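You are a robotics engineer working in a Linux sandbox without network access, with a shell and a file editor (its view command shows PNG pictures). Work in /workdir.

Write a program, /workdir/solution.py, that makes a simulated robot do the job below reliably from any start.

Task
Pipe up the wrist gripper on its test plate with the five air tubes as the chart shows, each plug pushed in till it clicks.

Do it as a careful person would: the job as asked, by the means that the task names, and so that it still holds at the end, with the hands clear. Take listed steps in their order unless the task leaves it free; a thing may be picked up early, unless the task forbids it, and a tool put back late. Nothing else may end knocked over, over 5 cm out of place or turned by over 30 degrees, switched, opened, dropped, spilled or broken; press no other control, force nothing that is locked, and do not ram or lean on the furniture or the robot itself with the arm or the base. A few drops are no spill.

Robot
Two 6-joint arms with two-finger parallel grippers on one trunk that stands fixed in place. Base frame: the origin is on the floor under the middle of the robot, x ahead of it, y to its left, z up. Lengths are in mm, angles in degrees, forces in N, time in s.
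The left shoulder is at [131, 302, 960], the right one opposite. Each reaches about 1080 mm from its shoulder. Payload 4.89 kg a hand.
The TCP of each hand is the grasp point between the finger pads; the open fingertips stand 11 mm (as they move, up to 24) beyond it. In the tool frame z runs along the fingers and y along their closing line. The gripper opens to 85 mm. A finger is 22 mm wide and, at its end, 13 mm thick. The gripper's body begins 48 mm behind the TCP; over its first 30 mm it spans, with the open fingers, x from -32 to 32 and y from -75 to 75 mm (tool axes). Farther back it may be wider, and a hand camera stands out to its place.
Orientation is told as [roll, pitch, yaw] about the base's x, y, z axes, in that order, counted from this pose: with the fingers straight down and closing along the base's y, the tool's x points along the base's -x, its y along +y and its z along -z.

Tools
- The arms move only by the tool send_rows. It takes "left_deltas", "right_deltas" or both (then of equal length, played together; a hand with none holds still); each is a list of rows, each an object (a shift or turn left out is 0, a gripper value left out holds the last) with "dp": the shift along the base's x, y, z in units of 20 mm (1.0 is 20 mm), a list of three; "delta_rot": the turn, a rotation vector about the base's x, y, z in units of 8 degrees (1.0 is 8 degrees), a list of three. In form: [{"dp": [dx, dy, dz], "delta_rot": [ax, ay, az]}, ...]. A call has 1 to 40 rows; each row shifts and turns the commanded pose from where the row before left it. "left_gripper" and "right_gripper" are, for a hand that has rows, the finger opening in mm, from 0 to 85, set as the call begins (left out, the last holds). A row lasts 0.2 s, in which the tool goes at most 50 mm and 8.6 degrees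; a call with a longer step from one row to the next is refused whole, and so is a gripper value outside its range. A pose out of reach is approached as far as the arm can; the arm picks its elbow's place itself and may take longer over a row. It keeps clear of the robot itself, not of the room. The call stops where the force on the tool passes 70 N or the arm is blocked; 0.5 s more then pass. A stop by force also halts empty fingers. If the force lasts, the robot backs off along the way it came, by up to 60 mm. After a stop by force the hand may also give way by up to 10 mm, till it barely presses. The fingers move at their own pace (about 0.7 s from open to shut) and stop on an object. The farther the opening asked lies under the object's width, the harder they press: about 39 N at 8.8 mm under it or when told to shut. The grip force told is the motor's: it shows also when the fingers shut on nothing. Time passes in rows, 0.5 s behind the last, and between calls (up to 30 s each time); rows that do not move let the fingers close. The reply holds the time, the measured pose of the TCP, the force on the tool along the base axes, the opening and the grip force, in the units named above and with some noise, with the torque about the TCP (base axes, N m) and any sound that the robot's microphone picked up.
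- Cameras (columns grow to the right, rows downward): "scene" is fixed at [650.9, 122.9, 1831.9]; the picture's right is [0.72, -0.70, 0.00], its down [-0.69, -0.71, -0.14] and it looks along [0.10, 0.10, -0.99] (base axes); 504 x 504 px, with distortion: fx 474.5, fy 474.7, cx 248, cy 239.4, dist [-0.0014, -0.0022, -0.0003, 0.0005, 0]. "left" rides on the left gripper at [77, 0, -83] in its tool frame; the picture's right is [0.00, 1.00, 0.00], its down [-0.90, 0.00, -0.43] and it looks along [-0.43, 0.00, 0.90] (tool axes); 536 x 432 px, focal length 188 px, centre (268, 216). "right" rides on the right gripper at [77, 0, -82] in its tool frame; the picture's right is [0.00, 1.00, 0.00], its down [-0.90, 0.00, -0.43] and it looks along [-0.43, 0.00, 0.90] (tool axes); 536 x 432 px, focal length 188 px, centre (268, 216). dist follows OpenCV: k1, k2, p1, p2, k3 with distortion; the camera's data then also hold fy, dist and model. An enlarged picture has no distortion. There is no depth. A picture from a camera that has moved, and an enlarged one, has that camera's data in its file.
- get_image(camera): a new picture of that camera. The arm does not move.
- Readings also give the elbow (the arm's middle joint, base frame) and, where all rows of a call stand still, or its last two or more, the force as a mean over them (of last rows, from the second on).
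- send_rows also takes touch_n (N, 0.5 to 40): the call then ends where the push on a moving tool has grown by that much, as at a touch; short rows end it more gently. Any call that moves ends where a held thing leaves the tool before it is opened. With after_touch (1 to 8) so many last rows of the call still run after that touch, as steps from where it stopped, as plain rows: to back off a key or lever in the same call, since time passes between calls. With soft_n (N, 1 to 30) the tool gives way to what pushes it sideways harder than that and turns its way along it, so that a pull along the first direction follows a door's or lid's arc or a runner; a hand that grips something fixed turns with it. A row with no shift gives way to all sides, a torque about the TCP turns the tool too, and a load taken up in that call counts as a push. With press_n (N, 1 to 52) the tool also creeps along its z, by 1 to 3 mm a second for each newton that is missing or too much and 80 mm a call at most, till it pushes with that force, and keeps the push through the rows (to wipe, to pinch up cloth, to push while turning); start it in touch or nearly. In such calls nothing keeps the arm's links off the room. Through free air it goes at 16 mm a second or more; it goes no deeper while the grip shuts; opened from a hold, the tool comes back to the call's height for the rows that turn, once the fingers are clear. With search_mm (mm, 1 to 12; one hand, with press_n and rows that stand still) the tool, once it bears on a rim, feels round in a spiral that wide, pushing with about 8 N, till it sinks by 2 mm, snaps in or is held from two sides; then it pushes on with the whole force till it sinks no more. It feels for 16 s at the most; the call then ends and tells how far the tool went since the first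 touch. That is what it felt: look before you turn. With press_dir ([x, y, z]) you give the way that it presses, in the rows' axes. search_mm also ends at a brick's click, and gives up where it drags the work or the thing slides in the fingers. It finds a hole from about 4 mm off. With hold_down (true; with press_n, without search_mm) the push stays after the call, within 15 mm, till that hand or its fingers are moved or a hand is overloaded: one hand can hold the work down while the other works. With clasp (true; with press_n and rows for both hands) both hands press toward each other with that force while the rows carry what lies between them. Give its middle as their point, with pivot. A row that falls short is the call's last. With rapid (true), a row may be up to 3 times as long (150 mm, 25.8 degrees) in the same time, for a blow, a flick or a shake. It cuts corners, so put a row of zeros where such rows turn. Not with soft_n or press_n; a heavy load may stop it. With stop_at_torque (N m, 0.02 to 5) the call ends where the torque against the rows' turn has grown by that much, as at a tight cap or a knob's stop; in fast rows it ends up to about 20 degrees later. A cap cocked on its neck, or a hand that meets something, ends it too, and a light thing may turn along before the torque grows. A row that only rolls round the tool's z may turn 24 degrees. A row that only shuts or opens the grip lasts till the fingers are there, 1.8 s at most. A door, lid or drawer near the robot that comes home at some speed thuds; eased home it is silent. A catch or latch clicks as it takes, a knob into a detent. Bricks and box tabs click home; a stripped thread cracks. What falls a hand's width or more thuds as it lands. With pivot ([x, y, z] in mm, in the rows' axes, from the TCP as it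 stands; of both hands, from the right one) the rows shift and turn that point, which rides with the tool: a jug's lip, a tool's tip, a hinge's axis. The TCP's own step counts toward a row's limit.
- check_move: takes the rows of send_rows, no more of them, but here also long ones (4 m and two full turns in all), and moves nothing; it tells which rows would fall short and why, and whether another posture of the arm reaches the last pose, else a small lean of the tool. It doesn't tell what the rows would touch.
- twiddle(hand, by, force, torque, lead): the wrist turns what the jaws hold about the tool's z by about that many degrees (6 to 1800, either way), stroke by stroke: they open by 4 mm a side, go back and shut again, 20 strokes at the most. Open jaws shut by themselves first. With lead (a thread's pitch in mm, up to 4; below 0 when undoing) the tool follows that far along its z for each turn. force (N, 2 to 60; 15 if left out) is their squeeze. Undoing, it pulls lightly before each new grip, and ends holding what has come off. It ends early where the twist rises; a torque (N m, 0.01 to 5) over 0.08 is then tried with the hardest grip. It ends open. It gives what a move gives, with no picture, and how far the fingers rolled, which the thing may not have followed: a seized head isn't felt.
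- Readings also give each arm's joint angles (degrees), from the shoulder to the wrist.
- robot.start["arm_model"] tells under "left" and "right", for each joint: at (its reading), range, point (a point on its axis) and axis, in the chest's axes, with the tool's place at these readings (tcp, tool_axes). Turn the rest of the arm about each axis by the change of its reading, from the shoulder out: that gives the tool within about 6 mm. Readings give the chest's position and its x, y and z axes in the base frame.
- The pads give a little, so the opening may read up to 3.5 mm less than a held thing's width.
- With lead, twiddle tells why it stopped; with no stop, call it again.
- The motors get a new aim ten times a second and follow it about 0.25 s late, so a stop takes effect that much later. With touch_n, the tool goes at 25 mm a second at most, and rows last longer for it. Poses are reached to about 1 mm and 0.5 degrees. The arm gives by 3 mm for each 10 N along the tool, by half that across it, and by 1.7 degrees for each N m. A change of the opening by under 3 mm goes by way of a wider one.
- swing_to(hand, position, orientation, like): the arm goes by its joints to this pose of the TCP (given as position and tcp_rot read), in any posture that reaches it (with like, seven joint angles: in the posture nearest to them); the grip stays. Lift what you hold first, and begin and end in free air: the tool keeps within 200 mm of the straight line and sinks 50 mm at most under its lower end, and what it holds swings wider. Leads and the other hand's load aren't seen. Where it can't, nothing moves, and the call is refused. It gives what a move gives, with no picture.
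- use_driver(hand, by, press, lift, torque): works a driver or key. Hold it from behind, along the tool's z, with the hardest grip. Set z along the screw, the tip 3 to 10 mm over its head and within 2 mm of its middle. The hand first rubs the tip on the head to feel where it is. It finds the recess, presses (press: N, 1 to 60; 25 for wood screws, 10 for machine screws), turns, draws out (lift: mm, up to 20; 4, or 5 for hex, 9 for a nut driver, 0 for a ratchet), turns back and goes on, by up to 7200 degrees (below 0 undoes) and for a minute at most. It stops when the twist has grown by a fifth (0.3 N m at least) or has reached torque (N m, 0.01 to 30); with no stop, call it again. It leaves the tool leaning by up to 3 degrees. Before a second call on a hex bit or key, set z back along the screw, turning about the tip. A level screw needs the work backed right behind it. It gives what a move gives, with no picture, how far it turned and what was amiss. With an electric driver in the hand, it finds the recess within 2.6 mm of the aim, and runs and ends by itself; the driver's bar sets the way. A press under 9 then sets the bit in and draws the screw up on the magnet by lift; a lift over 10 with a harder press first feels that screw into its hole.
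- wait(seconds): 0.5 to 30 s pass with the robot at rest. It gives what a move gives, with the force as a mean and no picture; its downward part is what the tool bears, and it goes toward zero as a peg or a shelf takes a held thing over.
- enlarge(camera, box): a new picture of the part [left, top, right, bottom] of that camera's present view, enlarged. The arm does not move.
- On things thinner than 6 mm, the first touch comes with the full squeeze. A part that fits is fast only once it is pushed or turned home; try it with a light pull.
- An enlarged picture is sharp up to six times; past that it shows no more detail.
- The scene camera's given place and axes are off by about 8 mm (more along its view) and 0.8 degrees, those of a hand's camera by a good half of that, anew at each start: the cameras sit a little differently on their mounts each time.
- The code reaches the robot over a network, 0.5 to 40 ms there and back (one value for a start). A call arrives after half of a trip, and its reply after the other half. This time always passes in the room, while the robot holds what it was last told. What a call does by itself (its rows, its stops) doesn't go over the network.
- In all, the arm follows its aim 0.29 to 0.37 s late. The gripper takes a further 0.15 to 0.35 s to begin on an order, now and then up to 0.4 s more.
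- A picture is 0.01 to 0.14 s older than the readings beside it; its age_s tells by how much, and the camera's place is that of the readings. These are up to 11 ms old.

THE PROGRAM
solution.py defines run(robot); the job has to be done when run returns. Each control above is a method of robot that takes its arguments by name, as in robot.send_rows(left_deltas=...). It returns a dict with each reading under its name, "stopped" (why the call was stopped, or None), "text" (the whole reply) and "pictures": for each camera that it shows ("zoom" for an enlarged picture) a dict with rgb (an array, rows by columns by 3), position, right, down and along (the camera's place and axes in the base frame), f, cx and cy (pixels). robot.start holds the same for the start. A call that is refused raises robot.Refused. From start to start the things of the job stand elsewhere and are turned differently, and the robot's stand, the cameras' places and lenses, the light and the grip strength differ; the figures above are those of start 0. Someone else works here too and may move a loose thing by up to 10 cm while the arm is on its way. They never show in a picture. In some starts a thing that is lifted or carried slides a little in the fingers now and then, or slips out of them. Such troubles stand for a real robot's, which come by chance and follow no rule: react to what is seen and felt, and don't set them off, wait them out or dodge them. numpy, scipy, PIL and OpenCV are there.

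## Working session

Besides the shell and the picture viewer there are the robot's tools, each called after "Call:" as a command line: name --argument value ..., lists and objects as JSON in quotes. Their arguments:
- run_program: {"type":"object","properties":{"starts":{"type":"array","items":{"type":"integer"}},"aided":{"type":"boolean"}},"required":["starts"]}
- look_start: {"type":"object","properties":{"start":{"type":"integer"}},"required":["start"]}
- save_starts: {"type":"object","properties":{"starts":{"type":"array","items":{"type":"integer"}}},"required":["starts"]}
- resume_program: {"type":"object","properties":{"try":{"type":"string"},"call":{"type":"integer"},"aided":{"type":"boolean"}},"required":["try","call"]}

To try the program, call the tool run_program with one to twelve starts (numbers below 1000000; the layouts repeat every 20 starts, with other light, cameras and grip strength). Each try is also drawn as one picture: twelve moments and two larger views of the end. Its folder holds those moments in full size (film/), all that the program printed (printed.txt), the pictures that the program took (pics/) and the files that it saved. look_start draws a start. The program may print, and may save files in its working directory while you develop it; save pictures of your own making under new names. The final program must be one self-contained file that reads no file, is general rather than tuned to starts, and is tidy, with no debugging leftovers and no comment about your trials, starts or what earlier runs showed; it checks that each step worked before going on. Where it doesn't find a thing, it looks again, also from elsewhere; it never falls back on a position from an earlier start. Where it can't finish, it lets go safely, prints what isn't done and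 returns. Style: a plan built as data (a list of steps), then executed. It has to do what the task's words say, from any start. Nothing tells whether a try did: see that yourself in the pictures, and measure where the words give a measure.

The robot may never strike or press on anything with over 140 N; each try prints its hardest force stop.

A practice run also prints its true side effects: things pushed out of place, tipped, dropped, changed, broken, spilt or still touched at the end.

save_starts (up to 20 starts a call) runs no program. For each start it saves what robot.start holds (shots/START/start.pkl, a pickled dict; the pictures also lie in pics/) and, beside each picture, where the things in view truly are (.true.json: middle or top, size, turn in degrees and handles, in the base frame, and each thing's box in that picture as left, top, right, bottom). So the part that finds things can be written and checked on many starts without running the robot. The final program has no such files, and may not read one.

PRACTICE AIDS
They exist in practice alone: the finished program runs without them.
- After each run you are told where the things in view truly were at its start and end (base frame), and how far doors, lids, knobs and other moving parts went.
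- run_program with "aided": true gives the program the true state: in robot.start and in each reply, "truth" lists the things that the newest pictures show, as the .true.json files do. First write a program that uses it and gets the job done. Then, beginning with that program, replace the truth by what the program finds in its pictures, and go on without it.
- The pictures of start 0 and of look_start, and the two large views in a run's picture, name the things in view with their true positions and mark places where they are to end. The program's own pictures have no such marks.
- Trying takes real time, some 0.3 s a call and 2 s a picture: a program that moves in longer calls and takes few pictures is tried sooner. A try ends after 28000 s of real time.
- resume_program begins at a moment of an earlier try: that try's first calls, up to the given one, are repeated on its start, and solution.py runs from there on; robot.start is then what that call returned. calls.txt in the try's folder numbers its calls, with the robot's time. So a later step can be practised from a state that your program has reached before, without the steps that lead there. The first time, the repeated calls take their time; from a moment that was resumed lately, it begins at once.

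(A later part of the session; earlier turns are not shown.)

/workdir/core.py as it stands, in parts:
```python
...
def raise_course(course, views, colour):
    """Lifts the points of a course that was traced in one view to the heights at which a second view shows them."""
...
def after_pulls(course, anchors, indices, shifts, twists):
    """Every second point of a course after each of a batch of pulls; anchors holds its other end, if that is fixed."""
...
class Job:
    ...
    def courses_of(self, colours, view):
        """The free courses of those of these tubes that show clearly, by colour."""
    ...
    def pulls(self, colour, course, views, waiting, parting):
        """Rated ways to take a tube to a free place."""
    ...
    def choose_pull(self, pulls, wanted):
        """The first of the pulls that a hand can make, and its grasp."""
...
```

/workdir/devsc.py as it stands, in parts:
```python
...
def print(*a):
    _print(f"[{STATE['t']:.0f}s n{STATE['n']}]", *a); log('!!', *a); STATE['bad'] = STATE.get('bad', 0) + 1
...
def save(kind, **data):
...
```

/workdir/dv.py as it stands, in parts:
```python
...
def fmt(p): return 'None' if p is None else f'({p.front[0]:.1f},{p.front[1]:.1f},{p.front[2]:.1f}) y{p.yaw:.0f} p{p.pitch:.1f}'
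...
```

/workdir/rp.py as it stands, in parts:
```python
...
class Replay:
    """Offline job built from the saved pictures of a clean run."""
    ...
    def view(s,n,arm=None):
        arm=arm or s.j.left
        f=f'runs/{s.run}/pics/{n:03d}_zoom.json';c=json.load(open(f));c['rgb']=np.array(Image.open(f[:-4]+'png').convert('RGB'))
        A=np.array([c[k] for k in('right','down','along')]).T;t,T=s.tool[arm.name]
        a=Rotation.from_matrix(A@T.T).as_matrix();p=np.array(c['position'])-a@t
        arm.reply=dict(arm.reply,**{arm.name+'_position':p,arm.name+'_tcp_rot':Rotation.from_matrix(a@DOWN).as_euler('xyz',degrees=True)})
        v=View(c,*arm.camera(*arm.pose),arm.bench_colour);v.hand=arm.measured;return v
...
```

View /tmp/m430.png

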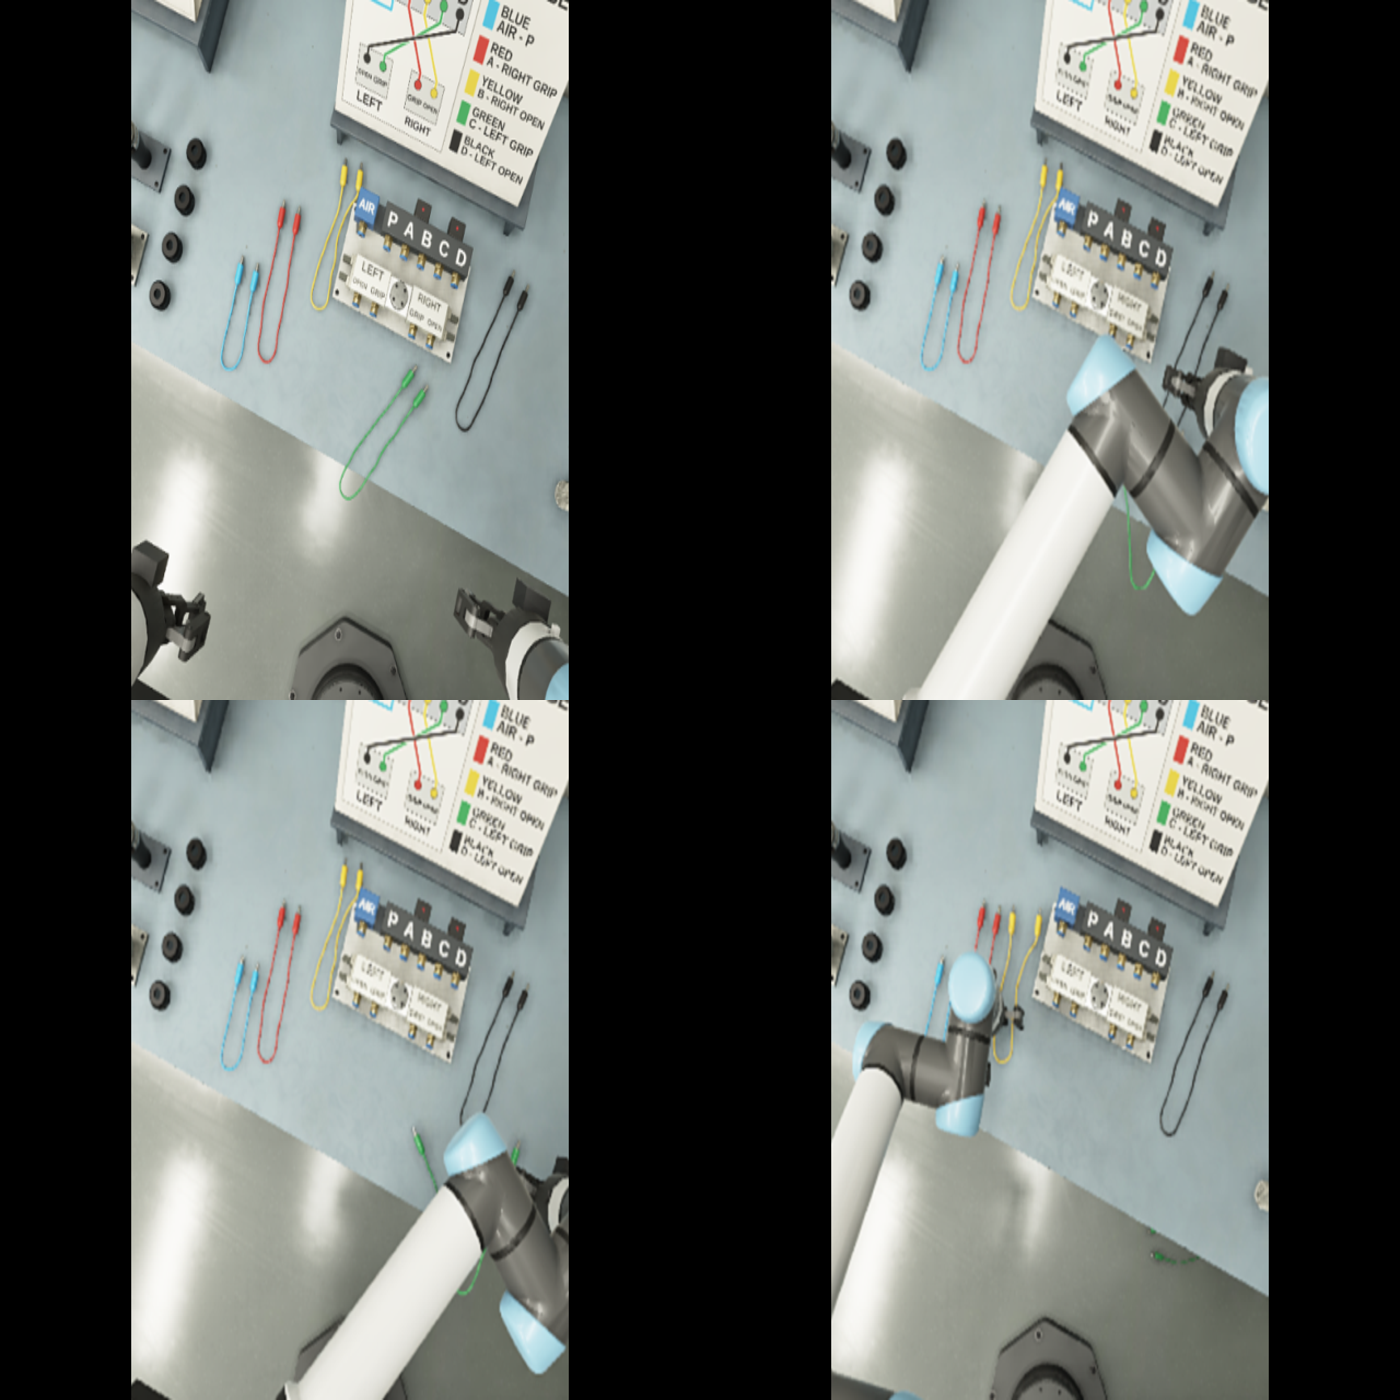

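```bash
cd /workdir; python3 -c "
from PIL import Image, ImageDraw
ns=['040','043','046','063','065','069','086','088','092','108','110','114']
W=Image.new('RGB',(1600,1200))
for k,n in enumerate(ns):
    i=Image.open(f'runs/058_start430/pics/{n}_zoom.png').convert('RGB'); i=i.resize((400,400)); ImageDraw.Draw(i).text((5,5),n,fill='red'); W.paste(i,((k%4)*400,(k//4)*400))
W.save('/tmp/p430.png')
"; cat src/a_head.py | sed -n 1,110p; grep -n "def after_pulls" -A48 src/d_plug.py; grep -n "def raise_course" -A25 src/d_plug.py;  grep -n "def trace_tube" -A32 src/d_plug.py; ls *.py; for d in runs/*_start*; do s=${d##*start}; if [ $((s%20)) = 10 ]; then echo $d; fi; done
```

```text
"""Pipes up the wrist gripper on its test plate with five air tubes.

Lengths are in mm, angles in degrees, forces in N. All planning is done in the rig's frame, which is
measured at the outset: its origin lies between the mouths of the gripper's ports, x points into the
ports, y to the left and z up.
"""
from dataclasses import dataclass, replace
from itertools import product

import cv2
import numpy as np
from numpy.lib.stride_tricks import sliding_window_view
from scipy.optimize import least_squares
from scipy.spatial.distance import cdist
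from scipy.spatial.transform import Rotation

# The piping chart, in stages of connections (tube, port). A tube arches from the manifold over the gripper's ports,
# so those that it will cover come first. No loose end is left lying where the next tubes are drawn across.
STAGES = [
    [('yellow', 'RIGHT OPEN'), ('red', 'RIGHT GRIP'), ('yellow', 'B')],
    [('green', 'LEFT GRIP'), ('green', 'C')],
    [('black', 'LEFT OPEN'), ('black', 'D')],
    [('red', 'A')],
    [('blue', 'AIR'), ('blue', 'P')],
]
CONNECTIONS = [connection for stage in STAGES for connection in stage]

# Each step names a method of Job and gives its arguments.
PLAN = [
    ('locate_rig',),
    ('calibrate_right',),
    ('make_room', CONNECTIONS[0][0]),
    *[('plug_in', stage) for stage in STAGES],
    ('make_good', CONNECTIONS),
]

TUBE_LENGTHS = {'blue': 280, 'red': 450, 'yellow': 450, 'green': 450, 'black': 450}
COLOURS = list(TUBE_LENGTHS)

# The rig's build: the mouths of its ports, and its solid parts as boxes (lowest and highest corner).
PORTS = {name: np.array(place, float) for name, place in {
    'LEFT OPEN': (0, 88, 0), 'LEFT GRIP': (0, 46, 0), 'RIGHT GRIP': (0, -46, 0), 'RIGHT OPEN': (0, -88, 0),
    'AIR': (84, 106, 67), 'P': (84, 48, 67), 'A': (84, 10, 67), 'B': (84, -28, 67), 'C': (84, -66, 67),
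    'D': (84, -104, 67)}.items()}
BENCH = -33.0
BENCH_HEIGHT = 750.0  # a usual bench's, only to aim the first look
RIG = {
    'plate': ((-2, -145, BENCH), (148, 145, -25)),
    'left ports': ((0, 34, -25), (18, 100, 12)),
    'right ports': ((0, -100, -25), (18, -34, 12)),
    'gripper': ((18, -118, -25), (69, 118, 17.5)),
    'jaws': ((22, -139, -25), (65, 139, 8)),
    'flange': ((23, -20, -25), (64, 20, 20)),
    'manifold ports': ((84, -116, -25), (102, 118, 79)),
    'manifold': ((102, -123, -25), (143, 127, 83)),
    'valves': ((143, -100, -25), (170, 10, 83)),
}
# The hands keep to the clear part of the bench around the rig; the charts and other fixtures stand beyond it.
BEYOND = [((229, -700, BENCH), (400, 260, 330)), ((170, -700, BENCH), (400, -375, 330)),
          ((-220, -700, BENCH), (400, -415, 130)), ((-220, 490, BENCH), (400, 700, 130))]
WORK_AREA = ((-185, -330, BENCH - 5), (150, 440, 100))
HANDY_AREA = ((-130, -300, BENCH - 5), (120, 420, 0))
LANE = ((-150, -128, BENCH - 5), (0, 128, 100))  # in front of the rig, where the tubes will hang
ON_RIG = ((0, -150, -10), (100, 150, 100))
CLEAR_HEIGHT = 135.0

# A plug as circles (place along its axis from the barrel's front, radius).
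BARREL = ((0, 6.5), (-0.5, 7), (-25, 7), (-29.7, 4))
STEM = ((0, 3), (13.5, 3), (14, 2.5))
RADIUS, STEM_LENGTH, TUBE_RADIUS = 7.0, 14.0, 2.0
HOLD = -15.5  # where the pads' middle takes the barrel
PACE = 8.0  # between the points of a tube's course
PLUG_POINTS = 5  # so many of them a plug takes up
TUBE_FRICTION, PLUG_FRICTION = 1e-5, 3e-5  # on the bench, for each 16 mm, over the bending stiffness
# Hues against the bench's own colour, as log(red / green) + j log(blue / green).
HUES = {'blue': -0.63 + 0.13j, 'red': 0.98 - 0.1j, 'yellow': 0.15 - 0.8j, 'green': -0.63 - 0.49j, 'steel': 0.1 - 0.1j}

DOWN = np.diag([-1.0, 1.0, -1.0])
X, Y, Z = np.eye(3)


class Trouble(Exception):
    """A step did not work out."""


def turn(*vector):
    return Rotation.from_rotvec(np.radians(vector)).as_matrix()


def turn_vector(matrix):
    return np.degrees(Rotation.from_matrix(matrix).as_rotvec())


def attitude(yaw=0.0, tilt=0.0, roll=0.0):
    """Tool axes with the fingers pointing down, leaning forward by tilt and heading along yaw."""
    return turn(0, 0, yaw) @ turn(0, -tilt, 0) @ turn(roll, 0, 0) @ DOWN


def unit(vector):
    return vector / np.linalg.norm(vector, axis=-1, keepdims=True)


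def heading(yaw):
    return np.stack([np.cos(np.radians(yaw)), np.sin(np.radians(yaw)), np.zeros_like(yaw)], -1)


def bearing(vector):
    return np.degrees(np.arctan2(vector[..., 1], vector[..., 0]))


248:def after_pulls(course, anchors, indices, shifts, twists):
249-    """Every second point of a course after each of a batch of pulls; anchors holds its other end, if that is fixed."""
250-    points = course[::2]
251-    frictions = np.full(len(points), TUBE_FRICTION)
252-    frictions[:3] = PLUG_FRICTION
253-    for anchor in anchors:  # it leaves the port straight and curves round to the end of the course
254-        share = np.linspace(0, 1, 11)[1:, None]
255-        bow = (1 - share) ** 2 * points[-1] + 2 * share * (1 - share) * (anchor - 110 * X) + share ** 2 * anchor
256-        points, frictions = np.r_[points, bow], np.r_[frictions, np.zeros(8), 1, 1]
257-    frictions[-3:] = np.maximum(frictions[-3:], PLUG_FRICTION)
258-    nodes = drawn(points @ (1, 1j, 0), frictions, indices // 2, shifts @ (1, 1j, 0), twists)[:, :len(course[::2])]
259-    return np.stack([nodes.real, nodes.imag, np.full(nodes.shape, BENCH + RADIUS)], -1)
260-
261-
162:def raise_course(course, views, colour):
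163-    """Lifts the points of a course that was traced in one view to the heights at which a second view shows them."""
164-    heights = np.arange(BENCH + TUBE_RADIUS, 100, 2.0)
165-    points = views[0].onto(course[:, None], heights[:, None])
166-    misfit = 0.003 * (heights - heights[0]) - views[1].read(views[1].likeness(colour), points)
167-    bending = 0.015 * (heights[:, None] - heights) ** 2
168-    totals = [misfit[0]]
169-    for row in misfit[1:]:
170-        totals.append(row + (totals[-1] + bending).min(1))
171-    levels = [totals[-1].argmin()]
172-    for total in totals[-2::-1]:
173-        levels.append((total + bending[levels[-1]]).argmin())
174-    return points[np.arange(len(course)), levels[::-1]]
175-
176-
177-def fit_tube(view, colour, point, yaw):
178-    """A point on the tube and its heading there, next to where it is expected, or None if it isn't there."""
179-    lines = grid(np.arange(-12, 12.1, 0.5), np.arange(-24, 25, 4)).reshape(-1, 2)
180-    middles, ahead = point + lines[:, :1] * heading(yaw + 90), heading(yaw + lines[:, 1])
181-    strips = middles[:, None] + ahead[:, None] * np.arange(-12, 13, 2)[:, None]
182-    aside = heading(yaw + lines[:, 1] + 90)[:, None]
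183-    score = sum(weight * view.read(view.likeness(colour), strips + offset * aside).mean(1)
184-                for offset, weight in ((-6, -0.3), (-1.3, 0.4), (0, 0.2), (1.3, 0.4), (6, -0.3)))
185-    best = (score - 0.01 * np.abs(lines[:, 0])).argmax()
186-    return (middles[best], yaw + lines[best, 1]) if score[best] > 0.35 else None
187-
144:def trace_tube(view, colour, start, yaw):
145-    """Follows a tube through a view from a point on it, and gives its course as if it lay on the bench."""
146-    point, like = view.onto(start, BENCH + TUBE_RADIUS), view.likeness(colour)
147-    like = like - cv2.morphologyEx(like, cv2.MORPH_OPEN, np.ones((17, 17)))  # broad patches are no tubes
148-    bends, stretch = np.arange(-45, 46, 5.0), np.arange(2, 12.1, 2)[:, None]
149-    course, faint = [point], 0
150-    while len(course) < TUBE_LENGTHS[colour] / PACE + 10 and faint < 3:
151-        first = point + heading(yaw + bends)[:, None, None] * stretch
152-        second = first[:, :, -1:] + heading(yaw + bends[:, None] + bends)[:, :, None] * stretch
153-        score = sum(view.read(like, leg).mean(-1) for leg in (first, second)) / 2
154-        best = (score - 0.002 * np.abs(bends[:, None]) - 0.002 * np.abs(bends)).max(1).argmax()
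155-        faint = faint + 1 if score[best].max() < 0.3 else 0
156-        yaw += bends[best]
157-        point = point + PACE * heading(yaw)
158-        course.append(point)
159-    return np.array(course[:len(course) - faint])
160-
161-
162-def raise_course(course, views, colour):
163-    """Lifts the points of a course that was traced in one view to the heights at which a second view shows them."""
164-    heights = np.arange(BENCH + TUBE_RADIUS, 100, 2.0)
165-    points = views[0].onto(course[:, None], heights[:, None])
166-    misfit = 0.003 * (heights - heights[0]) - views[1].read(views[1].likeness(colour), points)
167-    bending = 0.015 * (heights[:, None] - heights) ** 2
168-    totals = [misfit[0]]
169-    for row in misfit[1:]:
170-        totals.append(row + (totals[-1] + bending).min(1))
171-    levels = [totals[-1].argmin()]
172-    for total in totals[-2::-1]:
173-        levels.append((total + bending[levels[-1]]).argmin())
174-    return points[np.arange(len(course)), levels[::-1]]
175-
176-
bl.py
bl2.py
bl3.py
bl4.py
bl5.py
bl6.py
core.py
core_old.py
cov.py
cr.py
cr2.py
cr3.py
cr4.py
dev1.py
devp.py
devr.py
devres.py
devsc.py
devx.py
devy.py
devyy.py
devz.py
devzz.py
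dv.py
e1.py
e2.py
e3.py
e4.py
e5.py
ed.py
fin.py
hk.py
last3.py
lay.py
lay2.py
lib0.py
lib1.py
m28.py
mont.py
ov.py
p1.py
p10.py
p11.py
p12.py
p13.py
p14.py
p15.py
p16.py
p17.py
p18.py
p19.py
p2.py
p3.py
p4.py
p5.py
p6.py
p7.py
p8.py
p9.py
ph.py
ph2.py
ph3.py
pt.py
q1.py
q2.py
q3.py
q4.py
q5.py
q6.py
q7.py
reg.py
reg2.py
reg3.py
rod.py
rod2.py
rod3.py
rod4.py
rod5.py
rod6.py
rp.py
solution.py
sr.py
sr2.py
t1.py
t10.py
t11.py
t12.py
t13.py
t14.py
t15.py
t16.py
t2.py
t3.py
t4.py
t5.py
t6.py
t7.py
t8.py
t9.py
top.py
top2.py
top3.py
tr.py
trk.py
u1.py
u2.py
u3.py
u4.py
u5.py
u6.py
u7.py
u8.py
u9.py
w1.py
w2.py
w3.py
w4.py
w5.py
w6.py
w7.py
x.py
x1.py
x2.py
x3.py
x4.py
y1.py
y2.py
y3.py
y4.py
y5.py
y6.py
z1.py
z2.py
z3.py
z4.py
runs/020_start30
runs/028_start70
runs/029_start70
runs/030_start70
runs/032_start130
runs/033_start150
runs/034_start150
runs/035_start150
runs/036_start170
runs/037_start190
runs/038_start210
runs/046_start310
runs/048_start330
runs/048_start350
runs/051_start410
runs/058_start430
```

View /tmp/p430.png

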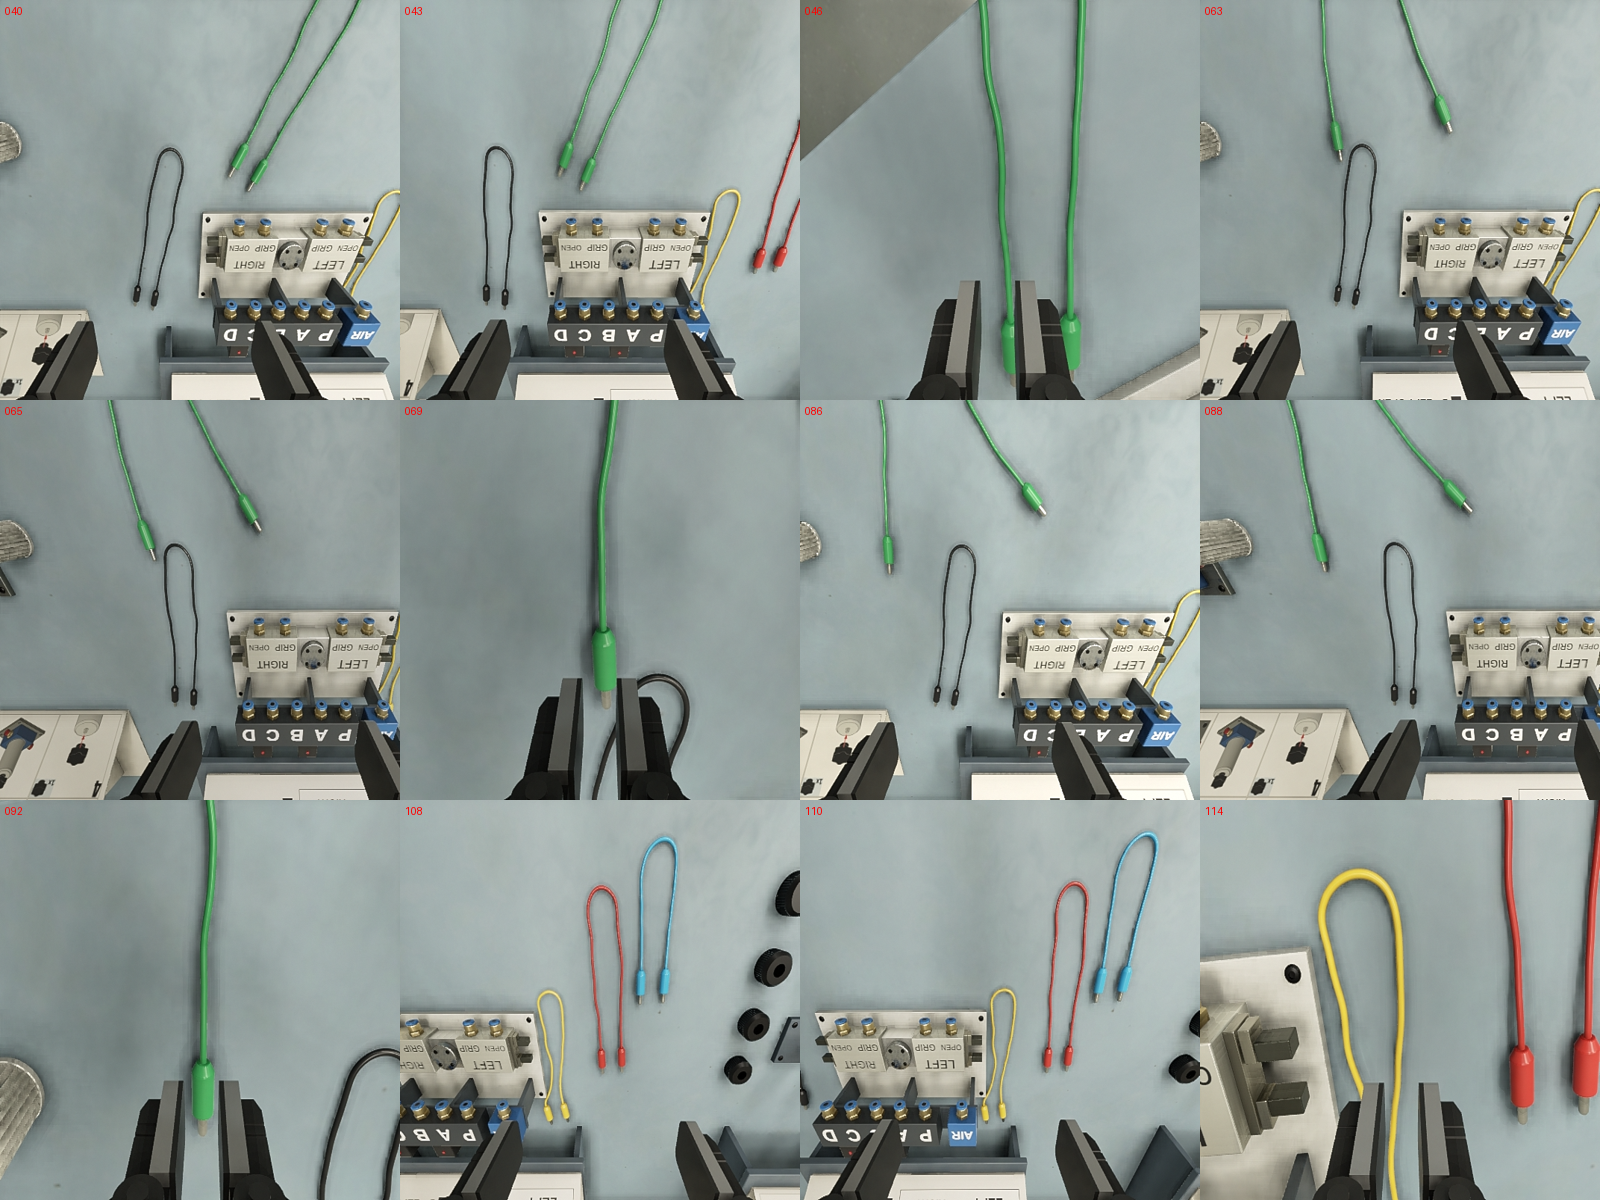

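```bash
cd /workdir; sed -n 110,214p src/a_head.py; sed -n 1,100p src/b_arm.py | grep -n "def look" -A22; grep -n "def camera" -A10 src/b_arm.py; sed -n 188,247p src/d_plug.py; cat runs/058_start430/pics/040_zoom.json; echo; ls -t *.py | head -12; for f in $(ls -t *.py | grep -v -e solution -e core | head -4); do echo "## $f"; head -40 $f; done; nproc
```

```text
def wrap(angle, period=360):
    return (angle + period / 2) % period - period / 2


def grid(*axes):
    return np.stack(np.meshgrid(*axes, indexing='ij'), -1).astype(float)


def sample(image, uv):
    """Interpolates an image at pixel positions; what lies outside of it reads as its border."""
    uv = np.asarray(uv, np.float32)
    count = uv.size // 2
    rows = np.resize(uv, (count // 1024 + 1, 1024, 2))
    values = cv2.remap(image, rows, None, cv2.INTER_LINEAR, borderMode=cv2.BORDER_REPLICATE)
    return values.reshape((-1,) + image.shape[2:])[:count].reshape(uv.shape[:-1] + image.shape[2:])


def ramp(value, low, high):
    return np.clip((value - low) / (high - low), 0, 1)


def within(points, boxes, margin=0.0):
    """Which points lie in any of the boxes."""
    inside = np.zeros(points.shape[:-1], bool)
    for low, high in boxes:
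        inside |= ((points > np.subtract(low, margin)) & (points < np.add(high, margin))).all(-1)
    return inside


def other_colours(colour):
    return [other for other in COLOURS if other != colour]


class Frame:
    """The rig's frame within the robot's base frame."""

    def __init__(self):
        self.origin, self.axes = np.zeros(3), np.eye(3)

    def shift(self, offset, yaw):
        self.origin, self.axes = self.origin + self.axes @ offset, self.axes @ turn(0, 0, yaw)

    def from_base(self, position, axes):
        return self.axes.T @ (position - self.origin), self.axes.T @ axes

    def to_base(self, position, axes):
        return self.origin + self.axes @ position, self.axes @ axes


class View:
    """A picture and the camera that took it (axes: right, down, along)."""

    def __init__(self, picture, position, axes, bench_colour=None):
        self.rgb, self.bench_colour = picture['rgb'].astype(np.float32), bench_colour
        self.f, self.centre = picture['f'], np.array([picture['cx'], picture['cy']])
        self.position, self.axes, self.maps = position, axes, {}

    def project(self, points):
        local = (np.asarray(points) - self.position) @ self.axes
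        return self.centre + self.f * local[..., :2] / np.maximum(local[..., 2:], 1.0)

    def onto(self, point, height):
        """Where the line of sight through a point meets a level plane."""
        ray = point - self.position
        return self.position + ray * (height - self.position[2]) / ray[..., 2:]

    def shows(self, uv):
        return ((uv >= 0) & (uv <= np.array(self.rgb.shape[1::-1]) - 1)).all(-1)

    def read(self, image, points, unseen=0.0):
        """The values of an image of this view at points in space."""
        uv = self.project(points)
        return np.where(self.shows(uv).T, sample(image, uv).T, unseen).T

    def likeness(self, colour):
        """How much each pixel looks like a tube of this colour, or like a plug's steel stem, from 0 to 1."""
        if colour not in self.maps:
            red, green, blue = np.log((cv2.GaussianBlur(self.rgb, (0, 0), 0.6) + 8) / (self.bench_colour + 8)).T
            hue, light = red - green + 1j * (blue - green), np.max([red, green, blue], 0)
            if colour == 'black':  # it is a little warmer than the shadows on the bench
                dark = light + 3 * (blue - red)
                thin = cv2.morphologyEx(dark, cv2.MORPH_BLACKHAT, np.ones((9, 9)))  # blur makes thin things paler
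                thin *= 0.5 + 0.6 * ramp(cv2.dilate(np.abs(hue), np.ones((5, 5))), 0.45, 0.25)  # not a tube's shadow
                like = ramp(light, -0.25, -0.55) * ramp(dark - thin, -0.8, -1.2) * ramp(np.abs(hue), 0.45, 0.3)
                gloss = ramp(blue - red, -0.06, -0.12) * ramp(np.abs(hue), 0.45, 0.3)  # a streak along the barrel
                like = np.maximum(like, gloss * cv2.morphologyEx(like, cv2.MORPH_CLOSE, np.ones((13, 13))))
            elif colour == 'steel':
                like = ramp(light, -1.0, -0.6) * ramp(np.abs(hue - HUES[colour]), 0.3, 0.15)
            else:
                hue = hue / HUES[colour]
                like = ramp(hue.real, 0.25, 0.65) * ramp(np.abs(np.angle(hue, deg=True)), 26, 16)
            self.maps[colour] = np.ascontiguousarray(like.T, np.float32)
        return self.maps[colour]

    def hidden(self, points, boxes, margin):
        """Which points lie in or behind any of the boxes."""
        rays = points - self.position + 1e-9
        behind = np.zeros(points.shape[:-1], bool)
        for low, high in boxes:
            near, far = ((np.add(side, pad) - self.position) / rays for side, pad in ((low, -margin), (high, margin)))
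            behind |= np.minimum(near, far).max(-1) < np.minimum(np.maximum(near, far).min(-1), 1)
        return behind


119:    def camera(self, position, axes, mount=None):
120-        mount = self.mount if mount is None else mount
121-        return position + axes @ (self.CAMERA_PLACE + mount[:3]), axes @ turn(*mount[3:]) @ self.CAMERA_AXES
122-
123-    def look(self, target, zoom):
124-        """An enlarged picture around a point."""
125-        size = np.array(self.lens['rgb'].shape[1::-1])
126-        middle = View(self.lens, *self.camera(*self.pose)).project(target)
127-        corner = np.clip(middle - size / zoom / 2, 0, size - size / zoom)
128-        box = [round(float(value)) for value in (*corner, *(corner + size / zoom))]
129-        picture = self.robot.enlarge(camera=self.name, box=box)['pictures']['zoom']

def interruptions(view, colour, course):
    """The points along a course at which the tube's colour doesn't show."""
    line = np.linspace(course[:-1], course[1:], 8, endpoint=False, axis=1).reshape(-1, 3)
    across = heading(bearing(np.gradient(line, axis=0)) + 90)[:, None] * np.arange(-3, 3.1, 0.75)[:, None]
    return line[view.read(view.likeness(colour), line[:, None] + across, 1.0).max(1) < 0.52]


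def clutter(views, middle, yaw, along, across, merge):
    """The share that tubes and plugs cover of two level strips, one on each side of a line."""
    half = grid(np.arange(*along, 2), np.arange(*across, 1.5), [0]).reshape(-1, 3)
    points = np.r_[middle[:2], max(middle[2] - 3, BENCH + 3)] + np.r_[half, half * (1, -1, 1)] @ turn(0, 0, yaw).T
    colours = other_colours('black') if within(middle, [ON_RIG]) else COLOURS  # the rig has black parts of its own
    return merge([np.max([view.read(view.likeness(colour), points, 0.3) for colour in colours], 0)
                  for view in views], 0).mean()


def room_map(view, colours):
    """Gives a function that tells how far points on the bench lie from the nearest tube of these colours."""
    corner, pitch = np.array([-214, -480]), 2
    plane = grid(np.arange(corner[0], 230, pitch), np.arange(corner[1], 560, pitch), [BENCH + 3])[:, :, 0]
    taken = np.zeros(plane.shape[:2], bool)
    for colour in colours:
        taken |= view.read(view.likeness(colour), plane) > 0.5
    taken[taken] = ~view.hidden(plane[taken], RIG.values(), 5)
    distances = pitch * np.minimum(cv2.distanceTransform(np.uint8(~taken), cv2.DIST_L2, 3), 500)
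    return lambda points: sample(distances, ((points[..., :2] - corner) / pitch)[..., ::-1])


def drawn(nodes, frictions, pinches, shifts, twists, steps=7):
    """Where the nodes of a tube (x + jy) come to lie after each of a batch of pulls.

    The tube is a springy rod that slides on the bench; the frictions are given against its bending stiffness.
    """
    count, links = len(pinches), len(nodes) - 1
    lengths, rest = np.abs(np.diff(nodes)), np.unwrap(np.angle(np.diff(nodes)))
    spans = np.tri(links + 1, links, -1)
    spans = (spans - spans[pinches][:, None]) * lengths
    # The unknowns are the turn of each link and the shift of the pinched node.
    bends = np.diff(np.eye(links, links + 2), axis=0)
    stiffness = bends.T * np.where(np.abs(np.diff(rest)) > 0.45, 0.3, 1) @ bends / lengths.mean()  # a kink is softer
    lifted = np.abs(np.arange(links + 1) - pinches[:, None]) < 7
    driven = np.eye(links + 2)[pinches] + np.r_[np.zeros(links), 1, 1]
    drive = np.c_[np.tile(np.radians(twists)[:, None], links), shifts.real, shifts.imag] / steps
    state, slides = np.zeros((count, links + 2)), np.ones((count, links + 1))
    for grip in [1000] * steps + [0, 0]:
        rates = np.concatenate([1j * spans * np.exp(1j * (rest + state[:, None, :links])),
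                                np.tile([1, 1j], (count, links + 1, 1))], -1)
        rates, slides = np.concatenate([rates.real, rates.imag], 1), slides + 5
        rubbing = frictions * ~(lifted & (grip > 0))
        for _ in range(3):
            drag = rates.transpose(0, 2, 1) * np.tile(rubbing / (slides + 0.1), 2)[:, None] @ rates
            change = np.linalg.solve(stiffness + drag + grip * driven[:, None] * np.eye(links + 2),
                                     (grip * driven * drive - state @ stiffness)[..., None])
            slides = np.hypot(*np.split((rates @ change)[..., 0], 2, axis=1))
        state += change[..., 0] / np.maximum(np.abs(change[:, :links]).max(1) / 0.4, 1)
    places = (spans * np.exp(1j * (rest + state[:, None, :links]))).sum(-1)
    return places + (nodes[pinches] + state[:, links:] @ (1, 1j))[:, None]


{"position": [680.0, -9.5, 1093.5], "right": [0.0013, 1.0, -0.0004], "down": [0.835, -0.0008, 0.5502], "along": [0.5502, -0.001, -0.835], "f": 281.4, "cx": 237.2, "cy": 289.5, "age_s": 0.019}
solution.py
core.py
devsc.py
devres.py
dev1.py
bl6.py
bl5.py
bl4.py
bl3.py
rp.py
bl2.py
bl.py
## devsc.py


# ---------------- development wrapper
import pickle, time
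np.set_printoptions(precision=1, suppress=True, linewidth=200)
FORCE = False
DROPS = 0
MISSES = 0
TUGS = 0
STOP_AT = None
MAXT, MAXBAD, GIVEUP = 2500, 16, True
STATE = {'n': 0, 'truth': [], 't': 0}
_print = print
LOG = open('log.txt', 'w')
def log(*a): _print(*a, file=LOG, flush=True)
class Abort(BaseException): pass
def print(*a):
    _print(f"[{STATE['t']:.0f}s n{STATE['n']}]", *a); log('!!', *a); STATE['bad'] = STATE.get('bad', 0) + 1
def true_plugs(frame, colour, yaw=None):
    out = []
    for t in STATE['truth']:
        if t['name'] == colour + ' tube plug':
            y = t['yaw'] + 90 - turn_vector(frame.axes)[2]
            if yaw is not None and abs((y - yaw + 180) % 360 - 180) > 90: y += 180
            p = Plug(frame.axes.T @ (np.array(t['centre'], float) - frame.origin), (y + 180) % 360 - 180, t['tilt'] - 90)
            p.front = p.at(8); out.append(p)
    return out
def save(kind, **data):
    STATE['n'] += 1
    def pack(v):
        if isinstance(v, View): return dict(rgb=v.rgb.astype(np.uint8), f=v.f, cx=v.centre[0], cy=v.centre[1], position=v.position, axes=v.axes, bench=v.bench_colour)
        if isinstance(v, Plug): return dict(front=v.front, yaw=v.yaw, pitch=v.pitch)
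        if isinstance(v, list): return [pack(x) for x in v]
        return v
    job = STATE['job']
    data['truth'] = {c: pack(true_plugs(job.frame, c)) for c in COLOURS}
    data['entered'] = dict(job.entered)
    pickle.dump({k: pack(v) for k, v in data.items()}, open(f"{STATE['n']:03d}_{kind}.pkl", 'wb'))
    return STATE['n']
def fmt(p): return 'None' if p is None else f'({p.front[0]:.1f},{p.front[1]:.1f},{p.front[2]:.1f}) y{p.yaw:.0f} p{p.pitch:.1f}'
## devres.py


# ---------------- development wrapper
import pickle, time
np.set_printoptions(precision=1, suppress=True, linewidth=200)
FORCE = False
DROPS = 0
MISSES = 0
TUGS = 0
STOP_AT = None
MAXT, MAXBAD, GIVEUP = 2500, 16, True
STATE = {'n': 0, 'truth': [], 't': 0}
_print = print
LOG = open('log.txt', 'w')
def log(*a): _print(*a, file=LOG, flush=True)
class Abort(BaseException): pass
def print(*a):
    _print(f"[{STATE['t']:.0f}s n{STATE['n']}]", *a); log('!!', *a); STATE['bad'] = STATE.get('bad', 0) + 1
def true_plugs(frame, colour, yaw=None):
    out = []
    for t in STATE['truth']:
        if t['name'] == colour + ' tube plug':
            y = t['yaw'] + 90 - turn_vector(frame.axes)[2]
            if yaw is not None and abs((y - yaw + 180) % 360 - 180) > 90: y += 180
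            p = Plug(frame.axes.T @ (np.array(t['centre'], float) - frame.origin), (y + 180) % 360 - 180, t['tilt'] - 90)
            p.front = p.at(8); out.append(p)
    return out
def save(kind, **data):
    STATE['n'] += 1
    def pack(v):
        if isinstance(v, View): return dict(rgb=v.rgb.astype(np.uint8), f=v.f, cx=v.centre[0], cy=v.centre[1], position=v.position, axes=v.axes, bench=v.bench_colour)
        if isinstance(v, Plug): return dict(front=v.front, yaw=v.yaw, pitch=v.pitch)
        if isinstance(v, list): return [pack(x) for x in v]
        return v
    job = STATE['job']
    data['truth'] = {c: pack(true_plugs(job.frame, c)) for c in COLOURS}
    data['entered'] = dict(job.entered)
    pickle.dump({k: pack(v) for k, v in data.items()}, open(f"{STATE['n']:03d}_{kind}.pkl", 'wb'))
    return STATE['n']
def fmt(p): return 'None' if p is None else f'({p.front[0]:.1f},{p.front[1]:.1f},{p.front[2]:.1f}) y{p.yaw:.0f} p{p.pitch:.1f}'
## dev1.py


# ---------------- development wrapper
import pickle, time
np.set_printoptions(precision=1, suppress=True, linewidth=200)
FORCE = False
DROPS = 0
MISSES = 0
TUGS = 0
STOP_AT = None
MAXT, MAXBAD, GIVEUP = 2500, 16, True
STATE = {'n': 0, 'truth': [], 't': 0}
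_print = print
LOG = open('log.txt', 'w')
def log(*a): _print(*a, file=LOG, flush=True)
class Abort(BaseException): pass
def print(*a):
    _print(f"[{STATE['t']:.0f}s n{STATE['n']}]", *a); log('!!', *a); STATE['bad'] = STATE.get('bad', 0) + 1
def true_plugs(frame, colour, yaw=None):
    out = []
    for t in STATE['truth']:
        if t['name'] == colour + ' tube plug':
            y = t['yaw'] + 90 - turn_vector(frame.axes)[2]
            if yaw is not None and abs((y - yaw + 180) % 360 - 180) > 90: y += 180
            p = Plug(frame.axes.T @ (np.array(t['centre'], float) - frame.origin), (y + 180) % 360 - 180, t['tilt'] - 90)
            p.front = p.at(8); out.append(p)
    return out
def save(kind, **data):
    STATE['n'] += 1
    def pack(v):
        if isinstance(v, View): return dict(rgb=v.rgb.astype(np.uint8), f=v.f, cx=v.centre[0], cy=v.centre[1], position=v.position, axes=v.axes, bench=v.bench_colour)
        if isinstance(v, Plug): return dict(front=v.front, yaw=v.yaw, pitch=v.pitch)
        if isinstance(v, list): return [pack(x) for x in v]
        return v
    job = STATE['job']
    data['truth'] = {c: pack(true_plugs(job.frame, c)) for c in COLOURS}
    data['entered'] = dict(job.entered)
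    pickle.dump({k: pack(v) for k, v in data.items()}, open(f"{STATE['n']:03d}_{kind}.pkl", 'wb'))
    return STATE['n']
def fmt(p): return 'None' if p is None else f'({p.front[0]:.1f},{p.front[1]:.1f},{p.front[2]:.1f}) y{p.yaw:.0f} p{p.pitch:.1f}'
## bl6.py
from rp import *
r=Replay('051_start411');j=r.j;j.entered={p:c for c,p in CONNECTIONS[:-1]};j.mouth=PORTS['P']
def sh(p): return p and f'{p.cost:.0f} {p.point} -> {p.goal} tw {p.twist:.0f} lead {p.lead} {fmt(p.plug)}'
for n in (555,559,573,581,586,596):
    v=r.view(n);v2=r.view(557)
    pl=j.loose_plugs(v,'blue');c=j.free_course('blue',pl[:1],v)
    c=raise_course(c,[v,v2],'blue');print(n,fmt(pl[0]),c[-7:].round().tolist())
    print(j.pinch_costs(c,[v,v2],True)[-8:])
    for part in (False,True):
        P=sorted(j.pulls('blue',c,[v,v2],False,part),key=lambda p:p.cost)
        p,g=j.choose_pull(P,'blue');print('  ',part,len(P),sh(p))
2
```

```bash
cd /workdir; python3 -c "
from PIL import Image, ImageDraw
import glob
rs=['058_start446','057_start426','051_start410','051_start406','048_start350','048_start330','046_start310']
W=Image.new('RGB',(1600,7*230))
for r,run in enumerate(rs):
    fs=sorted(glob.glob(f'runs/{run}/film/*.png'))[:7]
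    for k,f in enumerate(fs):
        i=Image.open(f).convert('RGB').crop((120,0,520,400)).resize((228,228)); ImageDraw.Draw(i).text((3,3),run[-3:]+' '+f.split('/')[-1],fill='red'); W.paste(i,(k*228,r*230))
W.save('/tmp/o.png')
"
```

```text
(no output)
```

View /tmp/o.png

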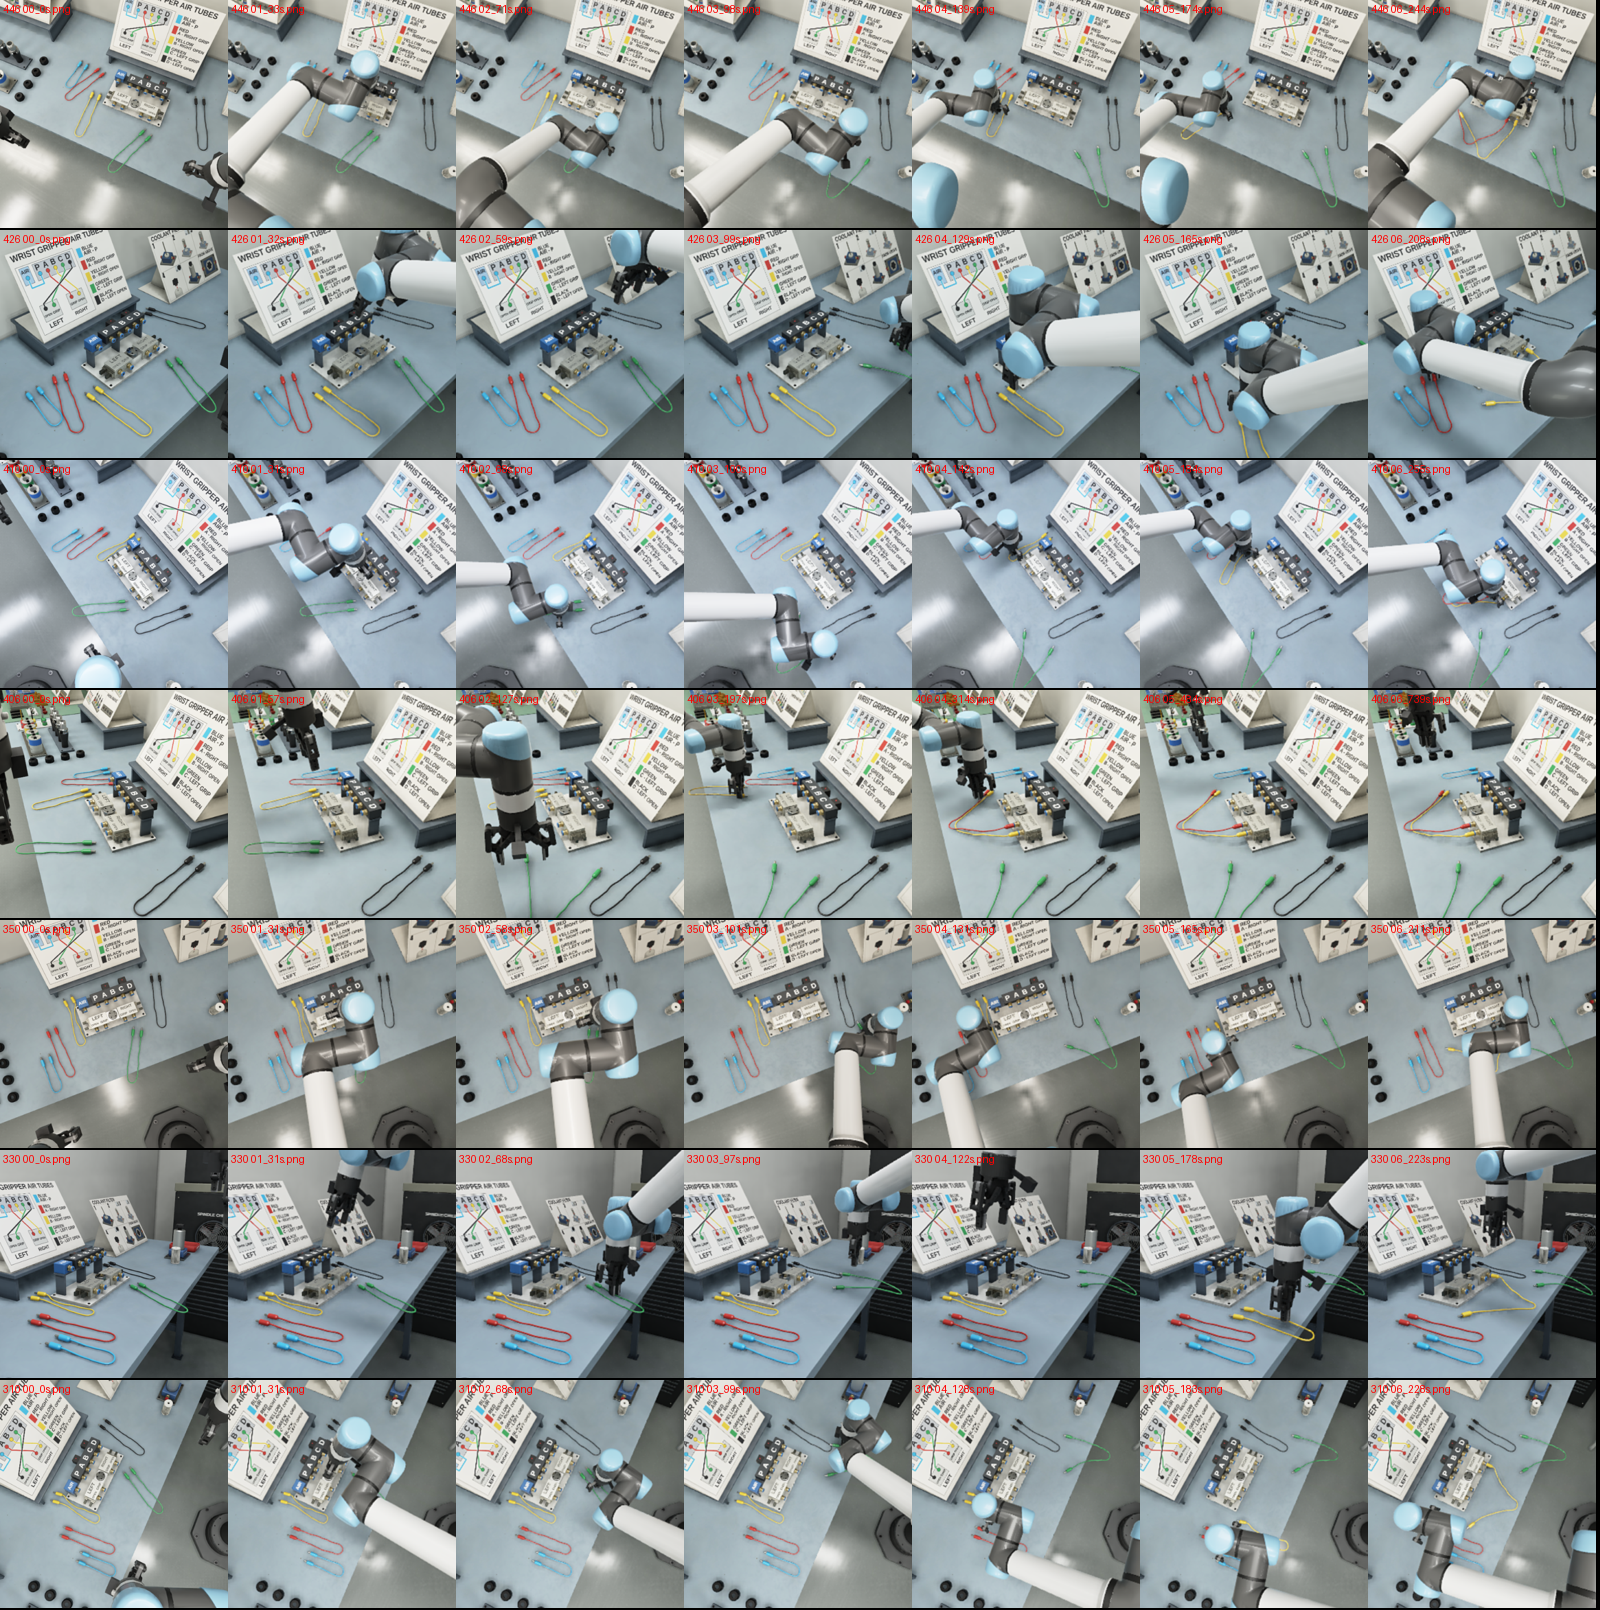

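```bash
cd /workdir; cat rp.py; cat > g1.py <<'E'
from rp import *
import glob,sys
r=Replay('058_start430');j=r.j;j.entered={}
def sh(p): return p and f'{p.cost:.0f} {p.point} -> {p.goal} tw {p.twist:.0f} {fmt(p.plug)}'
for n,m in ((40,43),(63,65),(86,88)):
    v,v2=r.view(n),r.view(m)
    c=j.courses_of(['green'],v)['green']
    c=raise_course(c,[v,v2],'green');d=np.linalg.norm(np.diff(c,axis=0),axis=1)
    k=d.argmax();print(n,len(c),c[0],c[-1],'jump',d.max().round(),c[k],c[k+1])
    P=sorted(j.pulls('green',c,[v,v2],True,False),key=lambda p:p.cost)
    for p in P[:3]: print('   ',sh(p))
    p,g=j.choose_pull(P,'yellow');print('  chosen',len(P),sh(p))
    i=np.linalg.norm(c-p.point,axis=1).argmin()
    a=after_pulls(c,[],np.array([i]),(p.goal-p.point)[None],np.array([p.twist]))[0];print('  i',i,a[0],a[-1],a[:,0].min())
E
timeout 100 python3 g1.py
```

```text
import os;os.environ['OMP_NUM_THREADS']='1';os.environ['OPENBLAS_NUM_THREADS']='1'
from dv import *
import json
from PIL import Image
class Replay:
    """Offline job built from the saved pictures of a clean run."""
    def __init__(s,run):
        s.run=run;start=run.split('start')[1]
        class R: pass
        R.start=pickle.load(open(f'shots/{start}/start.pkl','rb'));s.j=j=Job(R)
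        s.tool={}
        for arm in (j.left,j.right):
            p,a=arm.measured;c=R.start['pictures'][arm.name];A=np.array([c[k] for k in('right','down','along')]).T
            s.tool[arm.name]=(a.T@(np.array(c['position'])-p),a.T@A)
        s.ns=sorted(int(f.split('/')[-1].split('_')[0]) for f in glob.glob(f'runs/{run}/pics/*_zoom.json'))
        if os.path.exists(f'runs/{run}/calib.pkl'):
            j.frame.origin,j.frame.axes,j.left.mount,j.right.mount,j.left.bench_colour,j.right.bench_colour=load(f'runs/{run}/calib.pkl');j.arms.append(j.right)
        else:
            it=iter(s.ns)
            for arm in (j.left,j.right):
                arm.move=lambda *a,**k:True;arm.look=lambda *a,arm=arm:s.view(next(it),arm)
            j.locate_rig();j.calibrate_right()
            pickle.dump((j.frame.origin,j.frame.axes,j.left.mount,j.right.mount,j.left.bench_colour,j.right.bench_colour),open(f'runs/{run}/calib.pkl','wb'))
            print(j.frame.origin,j.left.mount,j.right.mount,j.left.bench_colour,len(j.arms))
    def view(s,n,arm=None):
        arm=arm or s.j.left
        f=f'runs/{s.run}/pics/{n:03d}_zoom.json';c=json.load(open(f));c['rgb']=np.array(Image.open(f[:-4]+'png').convert('RGB'))
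        A=np.array([c[k] for k in('right','down','along')]).T;t,T=s.tool[arm.name]
        a=Rotation.from_matrix(A@T.T).as_matrix();p=np.array(c['position'])-a@t
        arm.reply=dict(arm.reply,**{arm.name+'_position':p,arm.name+'_tcp_rot':Rotation.from_matrix(a@DOWN).as_euler('xyz',degrees=True)})
        v=View(c,*arm.camera(*arm.pose),arm.bench_colour);v.hand=arm.measured;return v
if __name__=='__main__':
    for r in sys.argv[1:]: Replay(r)
Traceback (most recent call last):
  File "/workdir/g1.py", line 3, in <module>
    r=Replay('058_start430');j=r.j;j.entered={}
  File "/workdir/rp.py", line 10, in __init__
    R.start=pickle.load(open(f'shots/{start}/start.pkl','rb'));s.j=j=Job(R)
                        ~~~~^^^^^^^^^^^^^^^^^^^^^^^^^^^^^^^^^
FileNotFoundError: [Errno 2] No such file or directory: 'shots/430/start.pkl'
```

Call:
save_starts --starts '[430,446,410,426]'

```text
shots/430: start.pkl, pics/000_scene.true.json, pics/000_right.true.json, pics/000_left.true.json
shots/446: start.pkl, pics/000_scene.true.json, pics/000_right.true.json, pics/000_left.true.json
shots/410: start.pkl, pics/000_scene.true.json, pics/000_right.true.json, pics/000_left.true.json
shots/426: start.pkl, pics/000_scene.true.json, pics/000_right.true.json, pics/000_left.true.json
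```

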